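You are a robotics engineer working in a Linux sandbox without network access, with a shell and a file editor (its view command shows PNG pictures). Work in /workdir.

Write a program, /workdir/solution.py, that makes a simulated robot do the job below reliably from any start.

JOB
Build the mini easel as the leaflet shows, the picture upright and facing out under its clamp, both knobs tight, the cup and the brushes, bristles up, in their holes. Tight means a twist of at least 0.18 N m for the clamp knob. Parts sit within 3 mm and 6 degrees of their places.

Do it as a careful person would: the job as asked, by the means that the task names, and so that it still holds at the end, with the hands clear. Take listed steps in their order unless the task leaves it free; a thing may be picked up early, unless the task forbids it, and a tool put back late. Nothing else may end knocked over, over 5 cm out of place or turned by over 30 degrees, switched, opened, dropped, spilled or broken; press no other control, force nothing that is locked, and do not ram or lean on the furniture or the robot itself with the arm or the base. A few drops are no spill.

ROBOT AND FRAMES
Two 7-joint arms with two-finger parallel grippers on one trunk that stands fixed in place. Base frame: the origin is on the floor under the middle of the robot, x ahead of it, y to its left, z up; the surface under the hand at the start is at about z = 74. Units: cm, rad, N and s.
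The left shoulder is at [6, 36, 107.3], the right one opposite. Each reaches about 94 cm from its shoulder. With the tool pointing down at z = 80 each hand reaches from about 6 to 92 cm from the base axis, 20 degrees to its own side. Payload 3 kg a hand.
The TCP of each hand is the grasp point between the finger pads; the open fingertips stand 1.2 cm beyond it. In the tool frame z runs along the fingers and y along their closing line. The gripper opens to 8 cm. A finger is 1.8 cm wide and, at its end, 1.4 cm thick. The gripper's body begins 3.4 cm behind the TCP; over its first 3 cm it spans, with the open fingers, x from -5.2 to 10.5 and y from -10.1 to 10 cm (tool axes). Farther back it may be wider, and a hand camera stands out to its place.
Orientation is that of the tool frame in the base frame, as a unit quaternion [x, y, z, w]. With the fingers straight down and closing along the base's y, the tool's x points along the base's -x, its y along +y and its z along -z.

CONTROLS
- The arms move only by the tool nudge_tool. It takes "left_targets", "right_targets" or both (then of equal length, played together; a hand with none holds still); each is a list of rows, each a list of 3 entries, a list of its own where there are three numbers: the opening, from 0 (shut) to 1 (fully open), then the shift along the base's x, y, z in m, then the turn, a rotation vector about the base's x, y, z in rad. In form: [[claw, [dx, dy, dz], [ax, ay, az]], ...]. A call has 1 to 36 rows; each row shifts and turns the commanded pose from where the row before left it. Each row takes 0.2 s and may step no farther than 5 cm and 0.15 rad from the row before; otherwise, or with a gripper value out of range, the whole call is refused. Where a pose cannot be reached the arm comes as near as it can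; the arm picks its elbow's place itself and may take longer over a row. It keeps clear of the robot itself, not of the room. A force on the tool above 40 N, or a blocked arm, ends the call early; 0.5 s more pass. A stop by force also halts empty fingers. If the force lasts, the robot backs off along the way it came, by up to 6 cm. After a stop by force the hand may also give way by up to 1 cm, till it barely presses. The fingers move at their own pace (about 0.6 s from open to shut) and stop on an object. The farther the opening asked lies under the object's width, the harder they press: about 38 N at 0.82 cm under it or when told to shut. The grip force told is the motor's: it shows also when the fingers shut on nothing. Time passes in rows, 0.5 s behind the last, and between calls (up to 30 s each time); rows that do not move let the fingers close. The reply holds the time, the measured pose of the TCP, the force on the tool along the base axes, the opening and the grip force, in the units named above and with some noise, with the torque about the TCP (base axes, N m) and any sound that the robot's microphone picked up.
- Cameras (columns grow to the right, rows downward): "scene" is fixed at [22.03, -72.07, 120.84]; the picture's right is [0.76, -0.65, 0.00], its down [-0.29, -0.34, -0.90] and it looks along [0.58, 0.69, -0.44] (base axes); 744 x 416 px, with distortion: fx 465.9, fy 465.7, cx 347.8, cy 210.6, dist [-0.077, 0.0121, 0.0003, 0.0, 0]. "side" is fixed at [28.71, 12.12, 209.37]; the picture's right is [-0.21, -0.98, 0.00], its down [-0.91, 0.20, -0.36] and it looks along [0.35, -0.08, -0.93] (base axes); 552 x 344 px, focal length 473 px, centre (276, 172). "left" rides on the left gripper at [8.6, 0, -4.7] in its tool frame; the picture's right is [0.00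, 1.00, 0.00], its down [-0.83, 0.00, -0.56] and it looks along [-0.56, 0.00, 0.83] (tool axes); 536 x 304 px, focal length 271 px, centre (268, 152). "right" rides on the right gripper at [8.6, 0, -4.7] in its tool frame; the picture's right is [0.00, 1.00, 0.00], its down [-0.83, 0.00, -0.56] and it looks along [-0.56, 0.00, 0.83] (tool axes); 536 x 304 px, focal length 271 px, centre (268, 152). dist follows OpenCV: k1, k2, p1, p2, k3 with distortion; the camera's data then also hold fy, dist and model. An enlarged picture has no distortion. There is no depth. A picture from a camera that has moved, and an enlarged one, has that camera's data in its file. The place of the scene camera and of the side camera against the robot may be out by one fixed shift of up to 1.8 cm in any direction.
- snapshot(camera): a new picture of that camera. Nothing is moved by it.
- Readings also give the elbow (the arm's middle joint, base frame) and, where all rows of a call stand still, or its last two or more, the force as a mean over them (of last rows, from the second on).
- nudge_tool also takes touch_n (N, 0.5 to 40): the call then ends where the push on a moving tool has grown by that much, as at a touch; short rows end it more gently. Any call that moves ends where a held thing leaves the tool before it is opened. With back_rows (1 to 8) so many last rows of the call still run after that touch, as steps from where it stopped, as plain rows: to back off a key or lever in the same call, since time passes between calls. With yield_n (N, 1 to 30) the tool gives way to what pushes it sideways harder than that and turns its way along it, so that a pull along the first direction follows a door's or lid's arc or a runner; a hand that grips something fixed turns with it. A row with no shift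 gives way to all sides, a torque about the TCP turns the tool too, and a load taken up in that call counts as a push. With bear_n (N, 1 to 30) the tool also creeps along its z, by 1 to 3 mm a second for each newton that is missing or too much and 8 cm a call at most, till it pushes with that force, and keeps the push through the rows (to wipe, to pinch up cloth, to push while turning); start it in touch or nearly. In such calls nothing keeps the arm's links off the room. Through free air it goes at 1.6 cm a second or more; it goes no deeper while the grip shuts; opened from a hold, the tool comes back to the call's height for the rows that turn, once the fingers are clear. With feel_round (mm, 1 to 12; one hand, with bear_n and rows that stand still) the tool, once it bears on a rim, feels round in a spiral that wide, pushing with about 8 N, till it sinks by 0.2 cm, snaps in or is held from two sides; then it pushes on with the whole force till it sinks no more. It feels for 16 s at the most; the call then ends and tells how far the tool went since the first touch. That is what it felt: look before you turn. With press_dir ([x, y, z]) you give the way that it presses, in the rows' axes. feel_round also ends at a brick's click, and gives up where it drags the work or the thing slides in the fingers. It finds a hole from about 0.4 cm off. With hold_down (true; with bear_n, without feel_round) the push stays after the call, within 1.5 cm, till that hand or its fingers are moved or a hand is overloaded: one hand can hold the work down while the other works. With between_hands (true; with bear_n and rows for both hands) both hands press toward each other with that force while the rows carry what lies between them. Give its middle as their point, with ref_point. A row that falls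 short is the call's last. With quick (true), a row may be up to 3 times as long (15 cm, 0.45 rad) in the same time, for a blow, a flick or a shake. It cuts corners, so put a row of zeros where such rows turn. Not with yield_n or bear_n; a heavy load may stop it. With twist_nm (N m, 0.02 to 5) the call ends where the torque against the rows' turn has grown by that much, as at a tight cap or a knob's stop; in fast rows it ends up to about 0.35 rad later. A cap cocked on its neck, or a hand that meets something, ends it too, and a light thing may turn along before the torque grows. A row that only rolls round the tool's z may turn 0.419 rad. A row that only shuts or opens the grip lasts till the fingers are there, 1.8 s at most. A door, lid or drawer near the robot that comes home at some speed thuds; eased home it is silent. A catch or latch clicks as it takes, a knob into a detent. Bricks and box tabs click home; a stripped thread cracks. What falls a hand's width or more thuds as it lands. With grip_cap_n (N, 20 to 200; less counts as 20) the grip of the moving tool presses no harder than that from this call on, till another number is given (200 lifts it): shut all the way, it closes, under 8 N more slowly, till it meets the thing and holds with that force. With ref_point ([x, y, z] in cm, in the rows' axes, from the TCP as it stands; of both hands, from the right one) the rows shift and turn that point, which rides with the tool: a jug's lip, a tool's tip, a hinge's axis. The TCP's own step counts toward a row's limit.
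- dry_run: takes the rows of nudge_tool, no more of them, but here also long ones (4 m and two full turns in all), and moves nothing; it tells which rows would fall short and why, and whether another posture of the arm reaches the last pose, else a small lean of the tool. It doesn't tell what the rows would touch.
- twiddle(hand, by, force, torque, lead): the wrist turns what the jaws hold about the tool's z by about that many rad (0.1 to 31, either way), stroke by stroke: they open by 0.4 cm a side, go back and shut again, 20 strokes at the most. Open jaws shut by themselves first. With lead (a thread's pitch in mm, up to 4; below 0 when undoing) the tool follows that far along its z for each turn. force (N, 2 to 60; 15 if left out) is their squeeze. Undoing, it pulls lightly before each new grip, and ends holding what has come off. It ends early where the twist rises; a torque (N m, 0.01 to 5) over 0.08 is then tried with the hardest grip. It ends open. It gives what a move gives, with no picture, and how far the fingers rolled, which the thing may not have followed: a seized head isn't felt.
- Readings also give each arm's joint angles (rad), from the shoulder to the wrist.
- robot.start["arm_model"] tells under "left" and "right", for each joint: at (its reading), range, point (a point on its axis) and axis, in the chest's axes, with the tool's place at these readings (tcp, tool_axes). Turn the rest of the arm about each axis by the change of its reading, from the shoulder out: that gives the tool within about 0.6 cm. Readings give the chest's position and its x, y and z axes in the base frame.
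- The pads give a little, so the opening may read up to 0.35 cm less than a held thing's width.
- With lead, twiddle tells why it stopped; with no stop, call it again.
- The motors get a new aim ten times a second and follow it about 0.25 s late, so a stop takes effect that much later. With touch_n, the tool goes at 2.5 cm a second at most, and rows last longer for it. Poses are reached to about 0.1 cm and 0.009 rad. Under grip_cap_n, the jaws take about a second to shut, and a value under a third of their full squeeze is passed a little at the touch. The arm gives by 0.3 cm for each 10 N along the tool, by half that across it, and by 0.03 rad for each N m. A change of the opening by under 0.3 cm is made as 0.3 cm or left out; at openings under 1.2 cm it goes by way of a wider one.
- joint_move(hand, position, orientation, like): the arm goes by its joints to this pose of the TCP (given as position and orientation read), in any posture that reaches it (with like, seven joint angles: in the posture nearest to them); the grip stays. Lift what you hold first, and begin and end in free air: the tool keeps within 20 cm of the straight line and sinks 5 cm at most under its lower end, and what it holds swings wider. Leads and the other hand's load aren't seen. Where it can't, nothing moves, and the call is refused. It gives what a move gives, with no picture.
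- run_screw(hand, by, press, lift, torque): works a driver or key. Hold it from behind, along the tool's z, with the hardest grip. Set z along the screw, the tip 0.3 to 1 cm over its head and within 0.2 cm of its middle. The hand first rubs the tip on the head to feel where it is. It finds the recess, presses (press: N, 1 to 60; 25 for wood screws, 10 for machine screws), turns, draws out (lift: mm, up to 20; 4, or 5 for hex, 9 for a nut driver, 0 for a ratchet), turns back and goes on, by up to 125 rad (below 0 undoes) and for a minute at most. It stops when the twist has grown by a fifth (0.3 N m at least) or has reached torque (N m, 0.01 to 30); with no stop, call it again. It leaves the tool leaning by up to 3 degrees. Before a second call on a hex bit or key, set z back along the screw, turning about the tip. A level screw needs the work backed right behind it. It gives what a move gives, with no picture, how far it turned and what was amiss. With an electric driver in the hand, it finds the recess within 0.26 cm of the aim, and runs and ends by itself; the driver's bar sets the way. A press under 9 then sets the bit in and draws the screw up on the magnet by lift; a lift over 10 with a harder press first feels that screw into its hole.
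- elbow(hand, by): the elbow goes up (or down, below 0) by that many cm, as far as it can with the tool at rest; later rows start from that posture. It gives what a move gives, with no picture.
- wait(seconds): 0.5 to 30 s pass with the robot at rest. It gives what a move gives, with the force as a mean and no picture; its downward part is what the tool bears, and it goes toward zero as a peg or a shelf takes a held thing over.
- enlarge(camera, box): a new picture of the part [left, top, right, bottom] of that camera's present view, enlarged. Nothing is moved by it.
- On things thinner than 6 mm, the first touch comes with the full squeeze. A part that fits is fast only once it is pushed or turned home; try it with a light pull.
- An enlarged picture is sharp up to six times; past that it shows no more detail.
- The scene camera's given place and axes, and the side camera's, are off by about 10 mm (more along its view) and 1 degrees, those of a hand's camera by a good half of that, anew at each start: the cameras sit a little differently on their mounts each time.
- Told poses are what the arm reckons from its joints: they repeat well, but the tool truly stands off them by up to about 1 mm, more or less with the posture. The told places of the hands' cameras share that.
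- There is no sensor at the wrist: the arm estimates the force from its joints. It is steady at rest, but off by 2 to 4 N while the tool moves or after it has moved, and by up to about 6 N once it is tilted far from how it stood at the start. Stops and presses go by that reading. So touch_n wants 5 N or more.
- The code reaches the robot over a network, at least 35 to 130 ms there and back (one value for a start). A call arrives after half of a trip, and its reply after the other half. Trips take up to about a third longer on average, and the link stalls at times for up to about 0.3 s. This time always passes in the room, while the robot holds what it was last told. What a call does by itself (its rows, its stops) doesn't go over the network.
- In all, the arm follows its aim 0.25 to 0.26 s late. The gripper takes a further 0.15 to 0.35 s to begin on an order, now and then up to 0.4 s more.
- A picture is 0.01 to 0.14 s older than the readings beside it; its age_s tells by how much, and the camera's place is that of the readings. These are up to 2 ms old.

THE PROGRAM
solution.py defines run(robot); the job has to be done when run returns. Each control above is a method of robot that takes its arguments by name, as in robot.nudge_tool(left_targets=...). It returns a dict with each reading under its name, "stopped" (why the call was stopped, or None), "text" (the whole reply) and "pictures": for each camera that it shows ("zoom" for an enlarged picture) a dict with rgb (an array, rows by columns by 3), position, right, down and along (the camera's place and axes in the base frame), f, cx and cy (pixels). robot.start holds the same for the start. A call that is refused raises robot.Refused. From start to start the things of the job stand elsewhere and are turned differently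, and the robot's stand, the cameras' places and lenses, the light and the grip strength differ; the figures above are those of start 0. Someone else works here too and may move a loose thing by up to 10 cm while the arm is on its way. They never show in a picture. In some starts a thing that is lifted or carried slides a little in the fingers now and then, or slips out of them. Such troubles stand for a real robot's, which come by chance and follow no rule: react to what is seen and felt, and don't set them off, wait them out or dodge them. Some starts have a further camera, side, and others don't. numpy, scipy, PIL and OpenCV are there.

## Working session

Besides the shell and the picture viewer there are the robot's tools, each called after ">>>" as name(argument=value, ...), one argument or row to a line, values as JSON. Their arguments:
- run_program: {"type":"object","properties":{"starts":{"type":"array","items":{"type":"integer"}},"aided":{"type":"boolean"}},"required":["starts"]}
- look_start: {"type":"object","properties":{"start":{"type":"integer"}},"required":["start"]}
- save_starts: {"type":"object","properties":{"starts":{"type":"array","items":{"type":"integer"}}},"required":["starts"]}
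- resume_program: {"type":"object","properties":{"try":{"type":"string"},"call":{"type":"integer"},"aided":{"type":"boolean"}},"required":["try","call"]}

Start 0 reads:
t: 0.0
left_position: [48.31, 28.4, 103.71]
left_orientation: [0.001, 1.0, 0.0, 0.0]
left_ft_force: [0.0, 0.0, 0.0]
left_torque: [0.0, 0.0, 0.0]
left_gripper_width: 8.02
left_gripper_force: 0.0
left_joint angles: [0.072, -0.316, 0.103, 2.501, 0.04, 0.955, 0.147]
left_elbow: [4.01, 35.31, 139.9]
right_position: [57.85, -26.27, 102.29]
right_orientation: [0.001, 1.0, 0.0, 0.0]
right_ft_force: [0.0, 0.0, 0.0]
right_torque: [0.0, 0.0, 0.0]
right_gripper_width: 8.02
right_gripper_force: 0.1
right_joint angles: [0.106, -0.005, 0.079, 2.206, 0.002, 0.941, 0.187]
right_elbow: [13.89, -34.51, 138.9]
chest position: [0.01, -0.01, 107.31]
chest axes: [[1.0, -0.0004, 0.0], [0.0004, 1.0, 0.0], [0.0, 0.0, 1.0]]
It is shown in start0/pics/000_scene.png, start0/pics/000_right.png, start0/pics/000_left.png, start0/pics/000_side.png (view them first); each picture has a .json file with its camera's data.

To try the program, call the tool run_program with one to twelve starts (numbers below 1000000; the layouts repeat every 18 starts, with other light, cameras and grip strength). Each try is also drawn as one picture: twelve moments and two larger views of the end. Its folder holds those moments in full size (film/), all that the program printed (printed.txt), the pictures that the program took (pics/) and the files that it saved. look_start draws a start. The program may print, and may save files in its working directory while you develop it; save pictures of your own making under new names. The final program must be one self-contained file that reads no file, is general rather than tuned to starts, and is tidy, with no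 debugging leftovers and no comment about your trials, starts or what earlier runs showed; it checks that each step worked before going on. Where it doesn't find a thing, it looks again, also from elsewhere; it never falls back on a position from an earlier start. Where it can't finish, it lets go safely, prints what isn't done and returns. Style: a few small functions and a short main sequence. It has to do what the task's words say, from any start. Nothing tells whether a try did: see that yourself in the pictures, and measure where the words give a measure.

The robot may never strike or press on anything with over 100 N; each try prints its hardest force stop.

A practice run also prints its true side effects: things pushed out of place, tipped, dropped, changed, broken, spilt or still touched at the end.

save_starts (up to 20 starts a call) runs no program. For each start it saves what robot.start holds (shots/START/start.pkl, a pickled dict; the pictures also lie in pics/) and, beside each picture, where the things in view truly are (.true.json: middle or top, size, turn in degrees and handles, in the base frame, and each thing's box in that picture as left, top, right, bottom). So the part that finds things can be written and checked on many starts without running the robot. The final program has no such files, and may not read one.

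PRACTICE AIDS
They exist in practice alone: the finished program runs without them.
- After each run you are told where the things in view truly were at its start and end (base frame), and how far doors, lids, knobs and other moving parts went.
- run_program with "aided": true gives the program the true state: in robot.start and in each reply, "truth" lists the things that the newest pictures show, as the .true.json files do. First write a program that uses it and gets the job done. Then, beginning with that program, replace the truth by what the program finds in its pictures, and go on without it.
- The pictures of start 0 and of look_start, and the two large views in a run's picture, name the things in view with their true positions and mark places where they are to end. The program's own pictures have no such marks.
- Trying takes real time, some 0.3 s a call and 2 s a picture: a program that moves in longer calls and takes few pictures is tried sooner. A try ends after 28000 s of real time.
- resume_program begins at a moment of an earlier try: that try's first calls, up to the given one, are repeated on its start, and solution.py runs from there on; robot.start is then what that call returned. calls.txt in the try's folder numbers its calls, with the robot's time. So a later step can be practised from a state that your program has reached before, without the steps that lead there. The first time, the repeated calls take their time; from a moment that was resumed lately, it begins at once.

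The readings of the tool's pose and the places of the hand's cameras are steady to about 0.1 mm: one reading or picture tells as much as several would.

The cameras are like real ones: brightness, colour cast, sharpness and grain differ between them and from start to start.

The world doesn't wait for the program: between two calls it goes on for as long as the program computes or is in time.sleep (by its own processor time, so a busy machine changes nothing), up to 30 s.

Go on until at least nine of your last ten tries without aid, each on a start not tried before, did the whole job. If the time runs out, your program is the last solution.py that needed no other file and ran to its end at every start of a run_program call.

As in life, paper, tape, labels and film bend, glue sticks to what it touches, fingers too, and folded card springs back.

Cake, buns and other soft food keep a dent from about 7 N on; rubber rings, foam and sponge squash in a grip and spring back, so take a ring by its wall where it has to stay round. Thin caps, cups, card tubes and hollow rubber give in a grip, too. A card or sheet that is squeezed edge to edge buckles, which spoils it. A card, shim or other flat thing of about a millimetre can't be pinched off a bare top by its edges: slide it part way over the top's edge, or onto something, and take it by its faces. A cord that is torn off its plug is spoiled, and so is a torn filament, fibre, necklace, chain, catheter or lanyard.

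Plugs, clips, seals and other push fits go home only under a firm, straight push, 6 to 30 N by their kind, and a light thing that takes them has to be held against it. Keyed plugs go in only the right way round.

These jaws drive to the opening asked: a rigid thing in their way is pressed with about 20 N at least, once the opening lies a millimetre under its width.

```bash
cd /workdir; ls -laR . | head -50; cat start0/pics/*.json; nproc; free -g; python3 -c "import cv2, numpy, scipy; print(cv2.__version__, numpy.__version__, scipy.__version__)"
```

```text
.:
total 16
drwxr-xr-x  4 agent agent 4096 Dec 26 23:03 .
drwxr-xr-x 22 root  root  4096 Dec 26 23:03 ..
drwxr-xr-x  2 agent agent 4096 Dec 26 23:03 pics
drwxr-xr-x  3 agent agent 4096 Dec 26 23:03 start0

./pics:
total 8
drwxr-xr-x 2 agent agent 4096 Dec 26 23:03 .
drwxr-xr-x 4 agent agent 4096 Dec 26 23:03 ..

./start0:
total 12
drwxr-xr-x 3 agent agent 4096 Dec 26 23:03 .
drwxr-xr-x 4 agent agent 4096 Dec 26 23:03 ..
drwxr-xr-x 2 agent agent 4096 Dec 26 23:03 pics

./start0/pics:
total 1248
drwxr-xr-x 2 agent agent   4096 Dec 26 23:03 .
drwxr-xr-x 3 agent agent   4096 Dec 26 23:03 ..
-rw-r--r-- 1 agent agent    192 Jan  1  1970 000_left.json
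-rw-r--r-- 1 agent agent 220801 Jan  1  1970 000_left.png
-rw-r--r-- 1 agent agent    194 Jan  1  1970 000_right.json
-rw-r--r-- 1 agent agent 207237 Jan  1  1970 000_right.png
-rw-r--r-- 1 agent agent    269 Jan  1  1970 000_scene.json
-rw-r--r-- 1 agent agent 484919 Jan  1  1970 000_scene.png
-rw-r--r-- 1 agent agent    196 Jan  1  1970 000_side.json
-rw-r--r-- 1 agent agent 332309 Jan  1  1970 000_side.png
{"position": [39.75, 28.32, 108.5], "right": [0.002, 1.0, 0.0001], "down": [0.8264, -0.0017, 0.5631], "along": [0.5631, -0.0011, -0.8264], "f": 270.8, "cx": 268.0, "cy": 152.0, "age_s": 0.043}{"position": [49.28, -26.31, 107.12], "right": [0.003, 1.0, 0.0003], "down": [0.8261, -0.0027, 0.5634], "along": [0.5634, -0.0014, -0.8262], "f": 270.8, "cx": 268.0, "cy": 152.0, "age_s": 0.037}{"position": [22.03, -72.07, 120.84], "right": [0.7638, -0.6455, 0.0], "down": [-0.2854, -0.3377, -0.897], "along": [0.579, 0.6851, -0.4421], "f": 465.9, "cx": 347.8, "cy": 210.6, "fy": 465.7, "dist": [-0.077, 0.0121, 0.0003, 0.0, 0], "model": "radial", "age_s": 0.046}{"position": [28.71, 12.12, 209.37], "right": [-0.2125, -0.9772, 0.0], "down": [-0.9127, 0.1985, -0.3571], "along": [0.349, -0.0759, -0.9341], "f": 472.6, "cx": 276.0, "cy": 172.0, "age_s": 0.044}2
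               total        used        free      shared  buff/cache   available
Mem:               3           0           3           0           0           3
Swap:              0           0           0
4.12.0 2.3.5 1.16.1
```

View /workdir/start0/pics/000_scene.png

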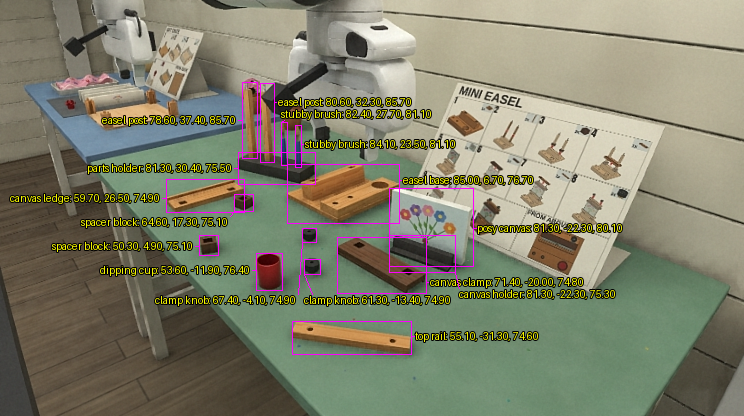

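View /workdir/start0/pics/000_right.png

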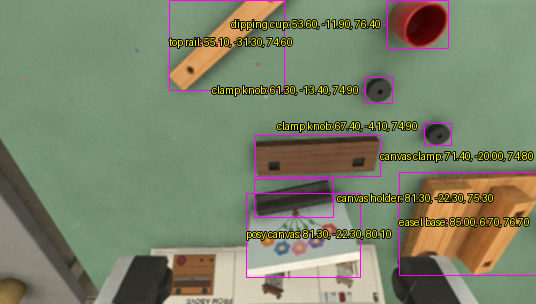

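View /workdir/start0/pics/000_left.png

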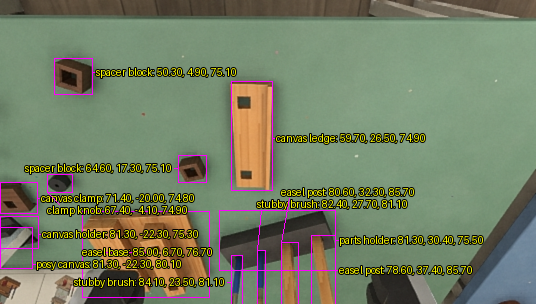

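View /workdir/start0/pics/000_side.png

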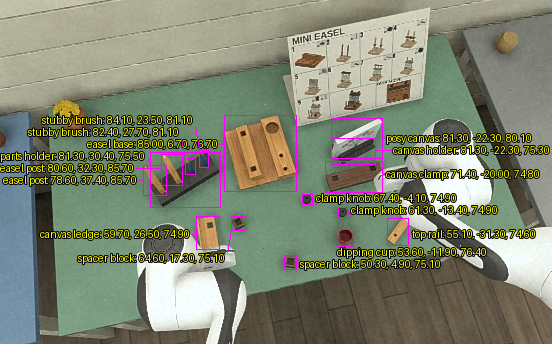

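```bash
cd /workdir; cat > solution.py <<'EOF'
import pickle
def run(robot):
    print({k:(v if k not in ('pictures',) else list(v)) for k,v in robot.start.items()})
    for box in ([415,75,675,285],[430,80,560,160],[540,100,670,190],[420,140,550,220],[520,160,650,240],[500,195,630,280],[230,70,400,230],[160,165,330,295],[320,180,490,300]):
        r=robot.enlarge(camera="scene",box=box)
        print(r['text'])
        print(r['pictures']['zoom']['rgb'].shape)
    for box in ([285,5,440,125],[140,105,305,215],[320,110,420,260],[190,200,310,275]):
        r=robot.enlarge(camera="side",box=box)
        print(r['text'])
EOF
```

```text
(no output)
```

>>> run_program(
  starts=[0],
  aided=true,
)

```text
start 0: the program ran to its end; ended at 1 s after 13 calls; force stops 0; side effects: none; picture: runs/001_start0/film.png
truly, at the start (base frame, cm): easel base middle [85.0, 6.7, 76.7], turned 4.0 degrees; easel post middle [78.6, 37.4, 85.7], turned -68.0 degrees; spacer block middle [50.3, 4.9, 75.1], turned 69.0 degrees; stubby brush middle [82.4, 27.7, 81.1], turned -68.0 degrees; easel post middle [80.6, 32.3, 85.7], turned -68.0 degrees; spacer block middle [64.6, 17.3, 75.1], turned -166.0 degrees; stubby brush middle [84.1, 23.5, 81.1], turned -68.0 degrees; canvas ledge middle [59.7, 26.5, 74.9], turned 179.0 degrees; posy canvas middle [81.3, -22.3, 80.1], turned -74.0 degrees; canvas clamp middle [71.4, -20.0, 74.8], turned -87.0 degrees; top rail middle [55.1, -31.3, 74.6], turned -51.0 degrees; dipping cup middle [53.6, -11.9, 76.4], turned -126.0 degrees; clamp knob middle [61.3, -13.4, 74.9], turned 86.0 degrees; clamp knob middle [67.4, -4.1, 74.9], turned 20.0 degrees; canvas holder middle [81.3, -22.3, 75.3], turned -74.0 degrees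; parts holder middle [81.3, 30.4, 75.5], turned -68.0 degrees
truly, at the end (base frame, cm): easel base middle [85.0, 6.7, 76.7], turned 4.0 degrees; easel post middle [78.6, 37.4, 85.7], turned -68.0 degrees; spacer block middle [50.3, 4.9, 75.1], turned 69.0 degrees; stubby brush middle [82.4, 27.7, 81.1], turned -68.0 degrees; easel post middle [80.6, 32.3, 85.7], turned -68.0 degrees; spacer block middle [64.6, 17.3, 75.1], turned -166.0 degrees; stubby brush middle [84.1, 23.5, 81.1], turned -68.0 degrees; canvas ledge middle [59.7, 26.5, 74.9], turned 179.0 degrees; posy canvas middle [81.3, -22.3, 80.1], turned -74.0 degrees; canvas clamp middle [71.4, -20.0, 74.8], turned -87.0 degrees; top rail middle [55.1, -31.3, 74.6], turned -51.0 degrees; dipping cup middle [53.6, -11.9, 76.4], turned -126.0 degrees; clamp knob middle [61.3, -13.4, 74.9], turned 86.0 degrees; clamp knob middle [67.4, -4.1, 74.9], turned 20.0 degrees; canvas holder middle [81.3, -22.3, 75.3], turned -74.0 degrees; parts holder middle [81.3, 30.4, 75.5], turned -68.0 degrees
2.0, 7.0, 2.6], 'yaw': -74.0, 'tilt': 0, 'foot_top_z': [74.0, 76.6]}, {'name': 'parts holder', 'centre': [81.3, 30.4, 75.5], 'size': [20.0, 7.0, 3.0], 'yaw': -68.0, 'tilt': 0, 'foot_top_z': [74.0, 77.0]}], 'pictures': ['scene', 'right', 'left', 'side'], 'arm_model': {'left': {'at': [0.07086, -0.31538, 0.10367, 2.50106, 0.03944, 0.9547, 0.14608], 'range': [[-2.86234, 2.86234], [-1.72788, 1.72788], [-2.86234, 2.86234], [0.10472, 3.03687], [-2.86234, 2.86234], [-0.57596, 3.12414], [-3.64774, 2.07694]], 'point': [[6.0, 36.0, 0.0], [6.0, 36.0, 0.0], [-3.78, 36.69, 30.04], [3.94, 35.29, 32.59], [39.61, 29.69, 17.12], [39.61, 29.69, 17.12], [48.31, 28.4, 6.42]], 'axis': [[0.0, 0.0, -1.0], [0.0709, 0.9975, 0.0], [0.3094, -0.022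, -0.9507], [0.1687, 0.9852, 0.0321], [-0.8073, 0.1194, 0.5779], [0.1462, 0.9893, 0.0], [0.0001, 0.0, 1.0]], 'slides': [False, False, False, False, False, False, False], 'tcp': [48.31, 28.4, -3.58], 'tool_axes': [[-1.0, 0.0007, 0.0001], [0.0007, 1.0, 0.0], [-0.0001, 0.0, -1.0]]}, 'right': {'at': [0.10647, -0.00506, 0.07924, 2.20592, 0.00087, 0.94091, 0.18727], 'range': [[-2.86234, 2.86234], [-1.72788, 1.72788], [-2.86234, 2.86234], [0.10472, 3.03687], [-2.86234, 2.86234], [-0.57596, 3.12414], [-3.64774, 2.07694]], 'point': [[6.0, -36.0, 0.0], [6.0, -36.0, 0.0], [5.84, -36.02, 31.6], [13.95, -34.49, 31.64], [49.22, -27.87, 15.68], [49.22, -27.87, 15.68], [57.87, -26.25, 4.98]], 'axis': [[0.0, 0.0, 1.0], [-0.1062, 0.9943, 0.0], [-0.0051, -0.0005, 1.0], [-0.1847, 0.9828, -0.0004], [0.7941, 0.149, -0.5892], [-0.1841, 0.9829, 0.0003], [-0.0002, 0.0003, -1.0]], 'slides': [False, False, False, False, False, False, False], 'tcp': [57.86, -26.25, -5.02], 'tool_axes': [[-1.0, 0.002, 0.0002], [0.002, 1.0, 0.0003], [-0.0002, 0.0003, -1.0]]}}}
1.90 times; it has an f, cx and cy of its own
(417, 744, 3)
5.03 times; it has an f, cx and cy of its own
(417, 744, 3)
4.41 times; it has an f, cx and cy of its own
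(417, 744, 3)
5.13 times; it has an f, cx and cy of its own
(417, 744, 3)
5.04 times; it has an f, cx and cy of its own
(417, 744, 3)
4.76 times; it has an f, cx and cy of its own
(417, 744, 3)
2.58 times; it has an f, cx and cy of its own
(417, 744, 3)
3.16 times; it has an f, cx and cy of its own
(417, 744, 3)
3.44 times; it has an f, cx and cy of its own
(417, 744, 3)
2.87 times; it has an f, cx and cy of its own
3.13 times; it has an f, cx and cy of its own
2.29 times; it has an f, cx and cy of its own
4.59 times; it has an f, cx and cy of its own
```

>>> save_starts(
  starts=[0,1,2,3,4,5,6,7,8,9,10,11,12,13,14,15,16,17],
)

```text
shots/0: start.pkl, pics/000_scene.true.json, pics/000_right.true.json, pics/000_left.true.json, pics/000_side.true.json
shots/1: start.pkl, pics/000_scene.true.json, pics/000_right.true.json, pics/000_left.true.json, pics/000_side.true.json
shots/2: start.pkl, pics/000_scene.true.json, pics/000_right.true.json, pics/000_left.true.json, pics/000_side.true.json
shots/3: start.pkl, pics/000_scene.true.json, pics/000_right.true.json, pics/000_left.true.json, pics/000_side.true.json
shots/4: start.pkl, pics/000_scene.true.json, pics/000_right.true.json, pics/000_left.true.json, pics/000_side.true.json
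shots/5: start.pkl, pics/000_scene.true.json, pics/000_right.true.json, pics/000_left.true.json, pics/000_side.true.json
shots/6: start.pkl, pics/000_scene.true.json, pics/000_right.true.json, pics/000_left.true.json, pics/000_side.true.json
shots/7: start.pkl, pics/000_scene.true.json, pics/000_right.true.json, pics/000_left.true.json, pics/000_side.true.json
shots/8: start.pkl, pics/000_scene.true.json, pics/000_right.true.json, pics/000_left.true.json, pics/000_side.true.json
shots/9: start.pkl, pics/000_scene.true.json, pics/000_right.true.json, pics/000_left.true.json, pics/000_side.true.json
shots/10: start.pkl, pics/000_scene.true.json, pics/000_right.true.json, pics/000_left.true.json, pics/000_side.true.json
shots/11: start.pkl, pics/000_scene.true.json, pics/000_right.true.json, pics/000_left.true.json, pics/000_side.true.json
shots/12: start.pkl, pics/000_scene.true.json, pics/000_right.true.json, pics/000_left.true.json, pics/000_side.true.json
shots/13: start.pkl, pics/000_scene.true.json, pics/000_right.true.json, pics/000_left.true.json, pics/000_side.true.json
shots/14: start.pkl, pics/000_scene.true.json, pics/000_right.true.json, pics/000_left.true.json, pics/000_side.true.json
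shots/15: start.pkl, pics/000_scene.true.json, pics/000_right.true.json, pics/000_left.true.json, pics/000_side.true.json
shots/16: start.pkl, pics/000_scene.true.json, pics/000_right.true.json, pics/000_left.true.json, pics/000_side.true.json
shots/17: start.pkl, pics/000_scene.true.json, pics/000_right.true.json, pics/000_left.true.json, pics/000_side.true.json
```

```bash
cd /workdir; ls runs/001_start0 runs/001_start0/pics; cat shots/0/pics/000_scene.true.json; echo; cat runs/001_start0/calls.txt; head -c 3000 runs/001_start0/printed.txt
```

```text
runs/001_start0:
calls.txt
film
film.png
pics
printed.txt
solution.py

runs/001_start0/pics:
000_left.json
000_left.png
000_right.json
000_right.png
000_scene.json
000_scene.png
000_side.json
000_side.png
001_zoom.json
001_zoom.png
002_zoom.json
002_zoom.png
003_zoom.json
003_zoom.png
004_zoom.json
004_zoom.png
005_zoom.json
005_zoom.png
006_zoom.json
006_zoom.png
007_zoom.json
007_zoom.png
008_zoom.json
008_zoom.png
009_zoom.json
009_zoom.png
010_zoom.json
010_zoom.png
011_zoom.json
011_zoom.png
012_zoom.json
012_zoom.png
013_zoom.json
013_zoom.png
{"time_s": 0.0, "things": [{"name": "easel base", "centre": [85.0, 6.7, 76.7], "size": [20.0, 17.5, 5.4], "yaw": 4.0, "tilt": 0, "foot_top_z": [74.0, 79.4], "box": [287, 164, 399, 223]}, {"name": "easel post", "centre": [78.6, 37.4, 85.7], "size": [1.6, 1.6, 22.7], "yaw": -68.0, "tilt": 0, "foot_top_z": [74.4, 97.1], "box": [242, 82, 257, 158]}, {"name": "spacer block", "centre": [50.3, 4.9, 75.1], "size": [3.0, 3.0, 2.2], "yaw": 69.0, "tilt": 0, "foot_top_z": [74.0, 76.2], "box": [199, 235, 218, 255]}, {"name": "stubby brush", "centre": [82.4, 27.7, 81.1], "size": [1.2, 1.2, 13.5], "yaw": -68.0, "tilt": 0, "foot_top_z": [74.4, 87.9], "box": [281, 122, 287, 165]}, {"name": "easel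 post", "centre": [80.6, 32.3, 85.7], "size": [1.6, 1.6, 22.7], "yaw": -68.0, "tilt": 0, "foot_top_z": [74.4, 97.1], "box": [260, 83, 274, 162]}, {"name": "spacer block", "centre": [64.6, 17.3, 75.1], "size": [3.0, 3.0, 2.2], "yaw": -166.0, "tilt": 0, "foot_top_z": [74.0, 76.2], "box": [234, 194, 253, 211]}, {"name": "stubby brush", "centre": [84.1, 23.5, 81.1], "size": [1.2, 1.2, 13.5], "yaw": -68.0, "tilt": 0, "foot_top_z": [74.4, 87.9], "box": [295, 125, 301, 167]}, {"name": "canvas ledge", "centre": [59.7, 26.5, 74.9], "size": [17.0, 5.2, 1.9], "yaw": 179.0, "tilt": 0, "foot_top_z": [74.0, 75.9], "box": [166, 179, 244, 212]}, {"name": "posy canvas", "centre": [81.3, -22.3, 80.1], "size": [15.0, 1.6, 11.0], "yaw": -74.0, "tilt": 0, "foot_top_z": [74.6, 85.6], "box": [389, 188, 473, 266]}, {"name": "canvas clamp", "centre": [71.4, -20.0, 74.8], "size": [17.0, 5.1, 1.7], "yaw": -87.0, "tilt": 0, "foot_top_z": [74.0, 75.7], "box": [337, 237, 426, 293]}, {"name": "top rail", "centre": [55.1, -31.3, 74.6], "size": [17.0, 2.4, 1.2], "yaw": -51.0, "tilt": 0, "foot_top_z": [74.0, 75.2], "box": [292, 321, 411, 354]}, {"name": "dipping cup", "centre": [53.6, -11.9, 76.4], "size": [4.0, 4.0, 4.8], "yaw": -126.0, "tilt": 0, "foot_top_z": [74.0, 78.8], "box": [256, 253, 282, 290]}, {"name": "clamp knob", "centre": [61.3, -13.4, 74.9], "size": [2.8, 2.8, 1.9], "yaw": 86.0, "tilt": 0, "foot_top_z": [74.0, 75.9], "box": [304, 259, 320, 274]}, {"name": "clamp knob", "centre": [67.4, -4.1, 74.9], "size": [2.8, 2.8, 1.9], "yaw": 20.0, "tilt": 0, "foot_top_z": [74.0, 75.9], "box": [302, 228, 316, 242]}, {"name": "canvas holder", "centre": [81.3, -22.3, 75.3], "size": [12.0, 7.0, 2.6], "yaw": -74.0, "tilt": 0, "foot_top_z": [74.0, 76.6], "box": [389, 235, 455, 272]}, {"name": "parts holder",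 "centre": [81.3, 30.4, 75.5], "size": [20.0, 7.0, 3.0], "yaw": -68.0, "tilt": 0, "foot_top_z": [74.0, 77.0], "box": [238, 152, 315, 184]}]}
1 0.1 s enlarge
2 0.2 s enlarge
3 0.3 s enlarge
4 0.4 s enlarge
5 0.5 s enlarge
6 0.6 s enlarge
7 0.7 s enlarge
8 0.8 s enlarge
9 0.9 s enlarge
10 1.1 s enlarge
11 1.1 s enlarge
12 1.3 s enlarge
13 1.4 s enlarge
{'stopped': None, 'text': 't: 0.0\nleft_position: [48.31, 28.4, 103.71]\nleft_orientation: [0.001, 1.0, 0.0, 0.0]\nleft_ft_force: [0.0, 0.0, 0.0]\nleft_torque: [0.0, 0.0, 0.0]\nleft_gripper_width: 8.02\nleft_gripper_force: 0.0\nleft_joint angles: [0.072, -0.316, 0.103, 2.501, 0.04, 0.955, 0.147]\nleft_elbow: [4.01, 35.31, 139.9]\nright_position: [57.85, -26.27, 102.29]\nright_orientation: [0.001, 1.0, 0.0, 0.0]\nright_ft_force: [0.0, 0.0, 0.0]\nright_torque: [0.0, 0.0, 0.0]\nright_gripper_width: 8.02\nright_gripper_force: 0.1\nright_joint angles: [0.106, -0.005, 0.079, 2.206, 0.002, 0.941, 0.187]\nright_elbow: [13.89, -34.51, 138.9]\nchest position: [0.01, -0.01, 107.31]\nchest axes: [[1.0, -0.0004, 0.0], [0.0004, 1.0, 0.0], [0.0, 0.0, 1.0]]', 't': 0.0, 'left_position': [48.31, 28.4, 103.71], 'left_orientation': [0.001, 1.0, 0.0, 0.0], 'left_ft_force': [0.0, 0.0, 0.0], 'left_torque': [0.0, 0.0, 0.0], 'left_gripper_width': 8.02, 'left_gripper_force': 0.0, 'left_joint angles': [0.072, -0.316, 0.103, 2.501, 0.04, 0.955, 0.147], 'left_elbow': [4.01, 35.31, 139.9], 'right_position': [57.85, -26.27, 102.29], 'right_orientation': [0.001, 1.0, 0.0, 0.0], 'right_ft_force': [0.0, 0.0, 0.0], 'right_torque': [0.0, 0.0, 0.0], 'right_gripper_width': 8.02, 'right_gripper_force': 0.1, 'right_joint angles': [0.106, -0.005, 0.079, 2.206, 0.002, 0.941, 0.187], 'right_elbow': [13.89, -34.51, 138.9], 'chest position': [0.01, -0.01, 107.31], 'chest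 axes': [[1.0, -0.0004, 0.0], [0.0004, 1.0, 0.0], [0.0, 0.0, 1.0]], 'truth': [{'name': 'easel base', 'centre': [85.0, 6.7, 76.7], 'size': [20.0, 17.5, 5.4], 'yaw': 4.0, 'tilt': 0, 'foot_top_z': [74.0, 79.4]}, {'name': 'easel post', 'centre': [78.6, 37.4, 85.7], 'size': [1.6, 1.6, 22.7], 'yaw': -68.0, 'tilt': 0, 'foot_top_z': [74.4, 97.1]}, {'name': 'spacer block', 'centre': [50.3, 4.9, 75.1], 'size': [3.0, 3.0, 2.2], 'yaw': 69.0, 'tilt': 0, 'foot_top_z': [74.0, 76.2]}, {'name': 'stubby brush', 'centre': [82.4, 27.7, 81.1], 'size': [1.2, 1.2, 13.5], 'yaw': -68.0, 'tilt': 0, 'foot_top_z': [74.4, 87.9]}, {'name': 'easel post', 'centre': [80.6, 32.3, 85.7], 'size': [1.6, 1.6, 22.7], 'yaw': -68.0, 'tilt': 0, 'foot_top_z': [74.4, 97.1]}, {'name': 'spacer block', 'centre': [64.6, 17.3, 75.1], 'size': [3.0, 3.0, 2.2], 'yaw': -166.0, 'tilt': 0, 'foot_top_z': [74.0, 76.2]}, {'name': 'stubby brush', 'centre': [84.1, 23.5, 81.1], 'size': [1.2, 1.2, 13.5], 'yaw': -68.0, 'tilt': 0, 'foot_top_z': [74.4, 87.9]}, {'name': 'canvas ledge', 'centre': [59.7, 26.5, 74.9], 'size': [17.0, 5.2, 1.9], 'yaw': 179.0, 'tilt': 0, 'foot_top_z': [74.0, 75.9]}, {'name': 'posy canvas', 'centre': [81.3, -22.3, 80.1], 'size': [15.0, 1.6, 11.0], 'yaw': -74.0, 'tilt': 0, 'foot_top_z': [74.6, 85.6]}, {'name': 'canvas clamp', 'centre': [71.4, -20.0, 74.8], 'size': [17.0, 5.1, 1.7], 'yaw': -87.0, 'tilt': 0, 'foot_top_z': [74.0, 75.7]}, {'name': 'top rail', 'centre': [55.1, -31.3, 74.6], 'size': [17.0, 2.4, 1.2], 'yaw': -51.0, 'tilt': 0, 'foot_top_z': [74.0, 75.2]},
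```

View /workdir/runs/001_start0/pics/001_zoom.png

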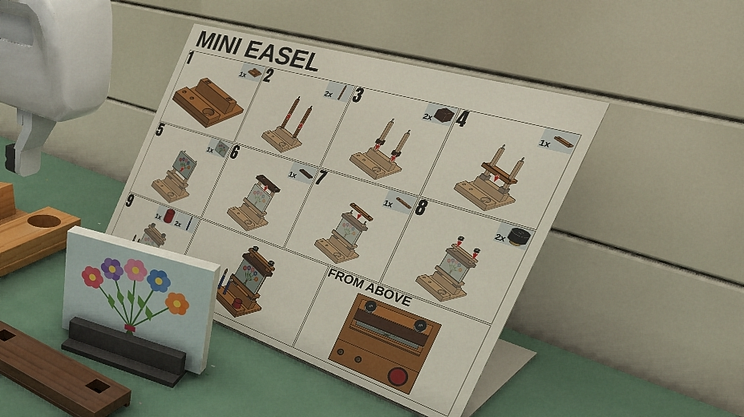

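View /workdir/runs/001_start0/pics/002_zoom.png

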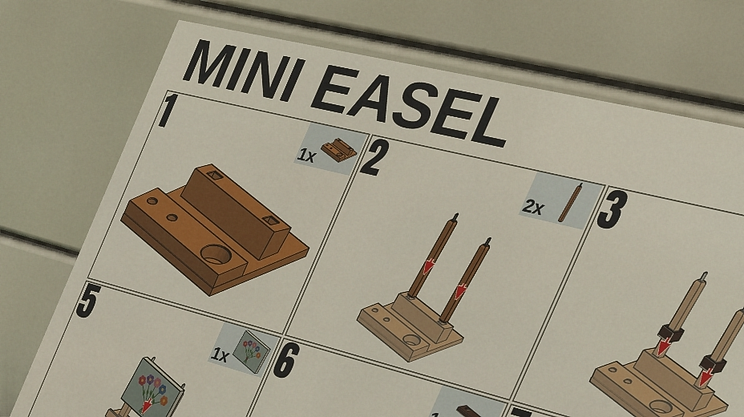

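View /workdir/runs/001_start0/pics/003_zoom.png

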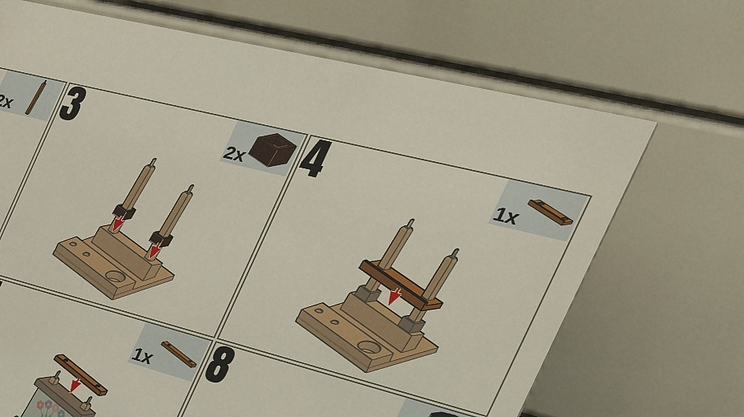

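View /workdir/runs/001_start0/pics/005_zoom.png

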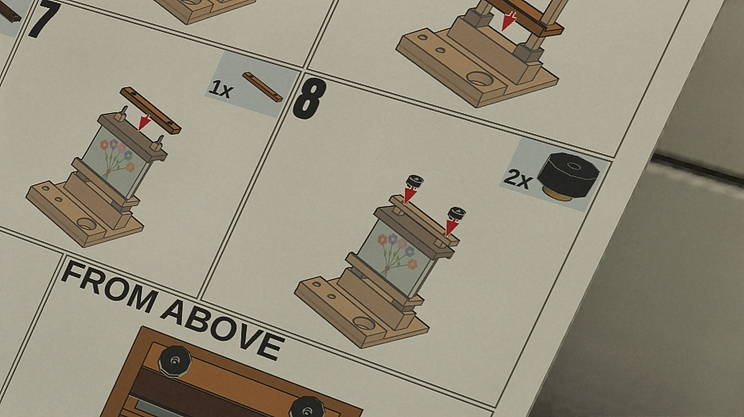

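View /workdir/runs/001_start0/pics/006_zoom.png

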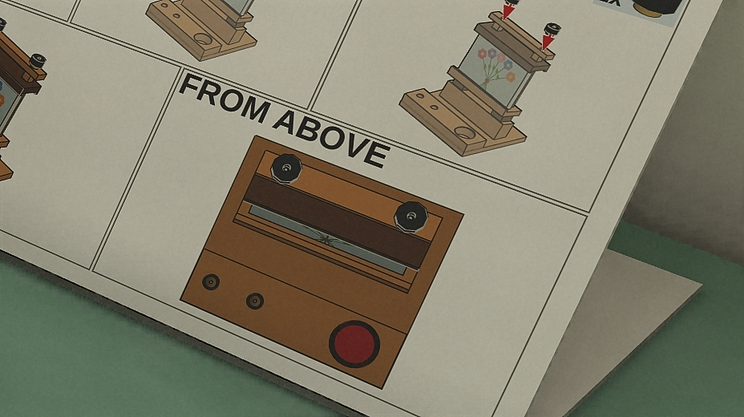

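View /workdir/runs/001_start0/pics/010_zoom.png

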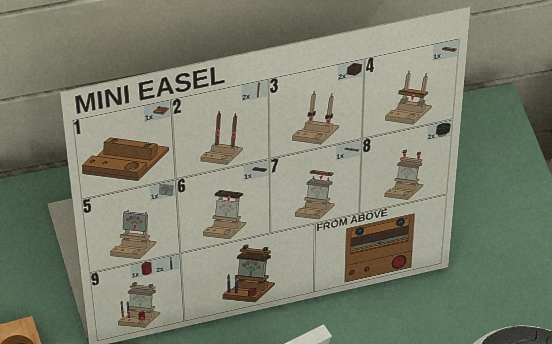

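```bash
cd /workdir; mkdir -p view; cat > mont.py <<'EOF'
import sys, cv2, numpy as np
def mont(files, cols, out, scale=1.0, labels=None):
    ims=[cv2.imread(f) if isinstance(f,str) else f for f in files]
    ims=[cv2.resize(i,None,fx=scale,fy=scale,interpolation=cv2.INTER_AREA if scale<1 else cv2.INTER_CUBIC) for i in ims]
    h=max(i.shape[0] for i in ims); w=max(i.shape[1] for i in ims)
    rows=(len(ims)+cols-1)//cols
    M=np.zeros((rows*h,cols*w,3),np.uint8)
    for k,i in enumerate(ims):
        r,c=divmod(k,cols); M[r*h:r*h+i.shape[0],c*w:c*w+i.shape[1]]=i
        if labels: cv2.putText(M,str(labels[k]),(c*w+4,r*h+16),cv2.FONT_HERSHEY_SIMPLEX,0.55,(0,255,255),1,cv2.LINE_AA)
    cv2.imwrite(out,M)
if __name__=="__main__":
    out=sys.argv[1]; cols=int(sys.argv[2]); sc=float(sys.argv[3]); fs=sys.argv[4:]
    mont(fs,cols,out,sc,[f.split('/')[-1][:-4] if 'runs' in f else f for f in fs])
EOF
python3 mont.py view/a.png 2 1 runs/001_start0/pics/00{7,8,9,4}_zoom.png
python3 mont.py view/b.png 3 0.8 shots/{1,2,3,4,5,6,7,8,9}/pics/000_scene.png
python3 mont.py view/c.png 3 0.8 shots/{10,11,12,13,14,15,16,17}/pics/000_scene.png
python3 - <<'EOF'
import pickle, json, numpy as np
for s in range(18):
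    d=pickle.load(open(f'shots/{s}/start.pkl','rb'))
    print(s,list(d['pictures']),d['left_position'],d['right_position'],d['chest position'],d['chest axes'][0], d['pictures']['scene']['position'], d['pictures']['scene']['rgb'].shape,d['pictures']['left']['rgb'].shape,d['pictures']['left']['f'])
    t=json.load(open(f'shots/{s}/pics/000_scene.true.json'))['things']
    print('   ',' | '.join(f"{x['name'].split()[-1]} {x['centre'][0]:.0f},{x['centre'][1]:.0f},{x['foot_top_z'][0]} {x['yaw']:.0f}" for x in t))
EOF
```

```text
0 ['scene', 'right', 'left', 'side'] [48.31, 28.4, 103.71] [57.85, -26.27, 102.29] [0.01, -0.01, 107.31] [1.0, -0.0004, 0.0] [ 22.03 -72.07 120.84] (416, 744, 3) (304, 536, 3) 270.8
    base 85,7,74.0 4 | post 79,37,74.4 -68 | block 50,5,74.0 69 | brush 82,28,74.4 -68 | post 81,32,74.4 -68 | block 65,17,74.0 -166 | brush 84,24,74.4 -68 | ledge 60,26,74.0 179 | canvas 81,-22,74.6 -74 | clamp 71,-20,74.0 -87 | rail 55,-31,74.0 -51 | cup 54,-12,74.0 -126 | knob 61,-13,74.0 86 | knob 67,-4,74.0 20 | holder 81,-22,74.0 -74 | holder 81,30,74.0 -68
1 ['scene', 'right', 'left', 'side'] [53.61, 29.4, 108.0] [60.79, -29.06, 104.85] [-0.01, -0.02, 107.29] [1.0, -0.0004, 0.0] [ 23.09 -78.73 109.  ] (416, 744, 3) (304, 536, 3) 270.8
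    base 63,-4,74.0 -99 | post 80,27,74.4 -79 | block 50,22,74.0 -61 | brush 82,16,74.4 -79 | post 81,21,74.4 -79 | block 48,7,74.0 -40 | brush 83,12,74.4 -79 | ledge 61,20,74.0 56 | canvas 77,-30,74.6 -95 | clamp 58,-26,74.0 -80 | rail 45,-19,74.0 -56 | cup 80,-6,74.0 -71 | knob 48,14,74.0 139 | knob 44,0,74.0 -143 | holder 77,-30,74.0 -95 | leaflet 96,-18,74.0 -84
2 ['scene', 'right', 'left', 'side'] [54.05, 39.26, 108.92] [50.75, -9.21, 108.48] [-0.03, 0.02, 107.31] [1.0, -0.0004, 0.0] [ 18.14 -76.88 123.05] (416, 744, 3) (304, 536, 3) 270.8
    base 50,8,74.0 -85 | post 58,44,74.4 -76 | block 34,-4,74.0 -88 | brush 60,34,74.4 -76 | post 59,39,74.4 -76 | block 66,20,74.0 -120 | brush 61,29,74.4 -76 | ledge 41,35,74.0 171 | canvas 61,-21,74.6 -89 | clamp 48,-19,74.0 -116 | rail 32,-21,74.0 128 | cup 36,26,74.0 90 | knob 64,1,74.0 -50 | knob 65,-5,74.0 171 | holder 59,37,74.0 -76 | holder 61,-21,74.0 -89
3 ['scene', 'right', 'left', 'side'] [62.29, 22.43, 107.13] [51.33, -26.33, 104.9] [0.0, -0.0, 107.3] [1.0, -0.0004, 0.0] [-10.24 106.57 111.82] (416, 744, 3) (304, 536, 3) 270.8
    base 62,-12,74.0 16 | post 66,27,74.4 -88 | block 39,19,74.0 -116 | brush 66,17,74.4 -88 | post 66,22,74.4 -88 | block 44,9,74.0 153 | brush 67,12,74.4 -88 | ledge 44,35,74.0 -96 | canvas 69,-37,74.6 -94 | clamp 57,-35,74.0 -93 | rail 40,-34,74.0 71 | cup 44,-0,74.0 -89 | knob 82,-5,74.0 96 | knob 50,10,74.0 83 | holder 66,20,74.0 -88 | holder 69,-37,74.0 -94
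4 ['scene', 'right', 'left', 'side'] [48.22, 24.7, 103.84] [61.18, -29.4, 107.71] [-0.0, 0.0, 107.3] [1.0, -0.0004, 0.0] [ 21.95 -86.78 122.19] (416, 744, 3) (304, 536, 3) 270.8
    base 67,2,74.0 103 | post 71,33,74.4 -121 | block 45,7,74.0 28 | brush 66,24,74.4 -121 | post 69,28,74.4 -121 | block 56,28,74.0 43 | brush 64,20,74.4 -121 | ledge 47,40,74.0 153 | canvas 66,-28,74.6 -92 | clamp 51,-28,74.0 -5 | rail 39,-9,74.0 83 | cup 49,18,74.0 -116 | knob 52,-10,74.0 95 | knob 44,25,74.0 -54 | holder 66,-28,74.0 -92 | holder 68,26,74.0 -121
5 ['scene', 'right', 'left', 'side'] [29.22, 70.99, 105.72] [48.35, -4.31, 104.1] [0.0, -0.03, 107.3] [1.0, -0.0004, 0.0] [   6.57 -144.25  143.28] (416, 744, 3) (304, 536, 3) 270.8
    base 68,18,74.0 -178 | post 78,48,74.4 -85 | block 50,18,74.0 -108 | brush 79,38,74.4 -85 | post 78,43,74.4 -85 | block 44,37,74.0 -141 | brush 79,33,74.4 -85 | ledge 58,40,74.0 77 | canvas 71,-15,74.6 -90 | clamp 62,-13,74.0 -90 | rail 51,-22,74.0 99 | cup 72,5,74.0 64 | knob 60,4,74.0 83 | knob 46,30,74.0 -157 | holder 71,-15,74.0 -90
6 ['scene', 'right', 'left', 'side'] [50.55, 38.8, 106.88] [48.4, -3.86, 100.14] [0.01, 0.01, 107.3] [1.0, -0.0004, 0.0] [ 11.53 -73.01 115.96] (416, 744, 3) (304, 536, 3) 270.8
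    base 61,15,74.0 -92 | post 70,50,74.4 -67 | block 75,20,74.0 -121 | brush 74,40,74.4 -67 | post 72,45,74.4 -67 | block 46,12,74.0 -107 | brush 75,36,74.4 -67 | ledge 46,52,74.0 88 | canvas 68,-17,74.6 -118 | clamp 57,-15,74.0 -90 | rail 42,-16,74.0 129 | cup 46,-1,74.0 132 | knob 43,40,74.0 -64 | knob 59,34,74.0 -73 | holder 68,-17,74.0 -118 | holder 72,43,74.0 -67
7 ['scene', 'right', 'left', 'side'] [57.76, 34.2, 105.98] [56.15, -18.73, 107.75] [0.0, -0.02, 107.3] [1.0, -0.0004, 0.0] [  3.49 -72.99 124.36] (416, 744, 3) (304, 536, 3) 270.8
    base 75,-3,74.0 179 | post 79,28,74.4 -66 | block 51,15,74.0 35 | brush 84,18,74.4 -66 | post 82,23,74.4 -66 | block 44,7,74.0 -131 | brush 85,14,74.4 -66 | ledge 63,24,74.0 -107 | canvas 75,-30,74.6 -90 | clamp 62,-30,74.0 -76 | rail 53,-23,74.0 91 | cup 52,-9,74.0 71 | knob 55,29,74.0 -91 | knob 54,0,74.0 68 | holder 75,-30,74.0 -90 | holder 82,21,74.0 -66
8 ['scene', 'right', 'left', 'side'] [59.94, 22.88, 103.14] [46.0, -23.52, 104.75] [0.0, 0.01, 107.3] [1.0, 0.0, 0.0] [  -6.32 -117.88  122.55] (416, 744, 3) (304, 536, 3) 270.8
    base 64,-8,74.0 -21 | post 74,24,74.4 -61 | block 38,6,74.0 176 | brush 79,14,74.4 -61 | post 76,19,74.4 -61 | block 48,-8,74.0 99 | brush 81,10,74.4 -61 | ledge 57,17,74.0 136 | canvas 68,-33,74.6 -99 | clamp 58,-33,74.0 90 | rail 44,-33,74.0 -131 | cup 39,-6,74.0 100 | knob 53,32,74.0 68 | knob 43,-17,74.0 -144 | holder 77,17,74.0 -61 | holder 68,-33,74.0 -99
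9 ['scene', 'right', 'left', 'side'] [46.27, 24.5, 102.41] [59.7, -20.13, 99.28] [0.0, -0.0, 107.3] [1.0, 0.0, 0.0] [  8.07 120.06 112.59] (416, 744, 3) (304, 536, 3) 270.8
    base 71,7,74.0 -179 | post 81,36,74.4 -86 | block 44,4,74.0 66 | brush 82,25,74.4 -86 | post 81,30,74.4 -86 | block 66,38,74.0 62 | brush 82,21,74.4 -86 | ledge 48,38,74.0 56 | canvas 73,-19,74.6 -115 | clamp 56,-18,74.0 -87 | rail 47,-10,74.0 -101 | cup 69,26,74.0 -147 | knob 49,15,74.0 60 | knob 57,-6,74.0 -25 | holder 73,-19,74.0 -115 | leaflet 97,-16,74.0 -96
10 ['scene', 'right', 'left', 'side'] [62.85, 30.55, 106.4] [54.18, -27.32, 106.09] [-0.0, 0.0, 107.3] [1.0, -0.0004, 0.0] [ -1.4  -79.26 122.69] (416, 744, 3) (304, 536, 3) 270.8
    base 80,-2,74.0 -179 | post 79,26,74.4 -75 | block 56,18,74.0 -73 | brush 82,16,74.4 -75 | post 80,21,74.4 -75 | block 54,25,74.0 64 | brush 83,12,74.4 -75 | ledge 64,6,74.0 -100 | canvas 75,-24,74.6 -114 | clamp 55,-45,74.0 -108 | rail 54,-10,74.0 80 | cup 47,-7,74.0 91 | knob 42,9,74.0 49 | knob 63,-13,74.0 -137 | holder 75,-24,74.0 -114 | holder 81,19,74.0 -75
11 ['scene', 'right', 'left', 'side'] [45.56, 28.83, 107.25] [63.91, -12.25, 99.87] [-0.01, -0.02, 107.29] [1.0, 0.0, 0.0] [  1.84 -63.28 129.48] (416, 744, 3) (304, 536, 3) 270.8
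    base 67,3,74.0 25 | post 78,39,74.4 -109 | block 43,17,74.0 176 | brush 74,29,74.4 -109 | post 76,34,74.4 -109 | block 44,24,74.0 -56 | brush 73,25,74.4 -109 | ledge 52,33,74.0 -90 | canvas 66,-23,74.6 -85 | clamp 57,-24,74.0 -87 | rail 41,-15,74.0 -105 | cup 74,-15,74.0 85 | knob 39,11,74.0 36 | knob 50,-4,74.0 -153 | holder 66,-23,74.0 -85 | leaflet 93,-26,74.0 -90
12 ['scene', 'right', 'left', 'side'] [53.25, 23.14, 103.14] [59.53, -21.54, 109.23] [-0.0, 0.01, 107.31] [1.0, -0.0004, 0.0] [ 18.2  -88.58 131.23] (416, 744, 3) (304, 536, 3) 270.8
    base 58,-4,74.0 37 | post 65,29,74.4 -58 | block 29,-3,74.0 151 | brush 70,20,74.4 -58 | post 68,24,74.4 -58 | block 39,17,74.0 129 | brush 73,16,74.4 -58 | ledge 44,38,74.0 29 | canvas 57,-26,74.6 -116 | clamp 34,-31,74.0 -96 | rail 44,-39,74.0 -92 | cup 34,-15,74.0 62 | knob 36,-8,74.0 157 | knob 40,6,74.0 -85 | holder 69,23,74.0 -58 | holder 57,-26,74.0 -116
13 ['scene', 'right', 'left', 'side'] [57.42, 32.5, 106.9] [64.86, -18.56, 103.42] [0.01, -0.0, 107.3] [1.0, -0.0004, 0.0] [ 36.5  -81.05 117.58] (416, 744, 3) (304, 536, 3) 270.8
    base 73,7,74.0 82 | post 76,42,74.4 -81 | block 59,23,74.0 -31 | brush 77,32,74.4 -81 | post 76,36,74.4 -81 | block 47,29,74.0 4 | brush 78,27,74.4 -81 | ledge 57,40,74.0 24 | canvas 76,-13,74.6 -75 | clamp 64,-21,74.0 -91 | rail 51,-29,74.0 72 | cup 46,6,74.0 168 | knob 66,24,74.0 170 | knob 45,-10,74.0 81 | holder 76,-13,74.0 -75 | holder 77,34,74.0 -81
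14 ['scene', 'right', 'left', 'side'] [52.18, 33.11, 101.0] [54.65, -14.26, 106.88] [-0.0, 0.01, 107.33] [1.0, 0.0, 0.0] [ 12.59 -65.14 111.85] (416, 744, 3) (304, 536, 3) 270.8
    base 77,6,74.0 -136 | post 78,40,74.4 -104 | block 49,18,74.0 13 | brush 76,30,74.4 -104 | post 77,34,74.4 -104 | block 49,40,74.0 -58 | brush 74,25,74.4 -104 | ledge 65,32,74.0 95 | canvas 82,-19,74.6 -105 | clamp 72,-25,74.0 -90 | rail 62,-30,74.0 -110 | cup 50,-1,74.0 63 | knob 55,13,74.0 145 | knob 60,2,74.0 -165 | holder 76,32,74.0 -104 | holder 82,-19,74.0 -105
15 ['scene', 'right', 'left', 'side'] [45.5, 28.38, 107.83] [63.43, -17.54, 102.06] [-0.01, 0.01, 107.29] [1.0, -0.0004, 0.0] [ 33.66 -84.45 130.24] (416, 744, 3) (304, 536, 3) 270.8
    base 66,7,74.0 79 | post 60,39,74.4 -67 | block 46,-4,74.0 -20 | brush 64,29,74.4 -67 | post 62,34,74.4 -67 | block 52,15,74.0 6 | brush 66,25,74.4 -67 | ledge 41,36,74.0 96 | canvas 67,-22,74.6 -114 | clamp 53,-23,74.0 108 | rail 41,-26,74.0 -116 | cup 37,-6,74.0 176 | knob 44,1,74.0 131 | knob 72,-10,74.0 -115 | holder 67,-22,74.0 -114 | leaflet 86,-29,74.0 -89
16 ['scene', 'right', 'left', 'side'] [61.86, 31.74, 101.46] [55.11, -14.62, 107.96] [-0.0, -0.01, 107.3] [1.0, 0.0, 0.0] [ 35.38 -85.87 108.3 ] (416, 744, 3) (304, 536, 3) 270.8
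    base 64,6,74.0 18 | post 74,36,74.4 -51 | block 50,29,74.0 176 | brush 81,28,74.4 -51 | post 78,31,74.4 -51 | block 52,22,74.0 -90 | brush 83,24,74.4 -51 | ledge 58,46,74.0 -161 | canvas 71,-17,74.6 -109 | clamp 61,-27,74.0 -89 | rail 54,-21,74.0 -99 | cup 44,7,74.0 167 | knob 47,-11,74.0 -117 | knob 54,35,74.0 -171 | holder 79,30,74.0 -51 | holder 71,-17,74.0 -109
17 ['scene', 'right', 'left', 'side'] [48.75, 25.74, 104.01] [64.16, -20.62, 104.24] [0.01, 0.0, 107.29] [1.0, 0.0, 0.0] [ 43.67 -93.87 127.15] (416, 744, 3) (304, 536, 3) 270.8
    base 70,8,74.0 174 | post 64,41,74.4 -112 | block 36,15,74.0 -93 | brush 60,31,74.4 -112 | post 62,36,74.4 -112 | block 34,24,74.0 60 | brush 59,27,74.4 -112 | ledge 48,14,74.0 19 | canvas 61,-28,74.6 -97 | clamp 48,-35,74.0 79 | rail 42,-15,74.0 97 | cup 52,-8,74.0 -145 | knob 35,-18,74.0 85 | knob 40,-1,74.0 86 | holder 61,-28,74.0 -97 | leaflet 80,-38,74.0 -85
```

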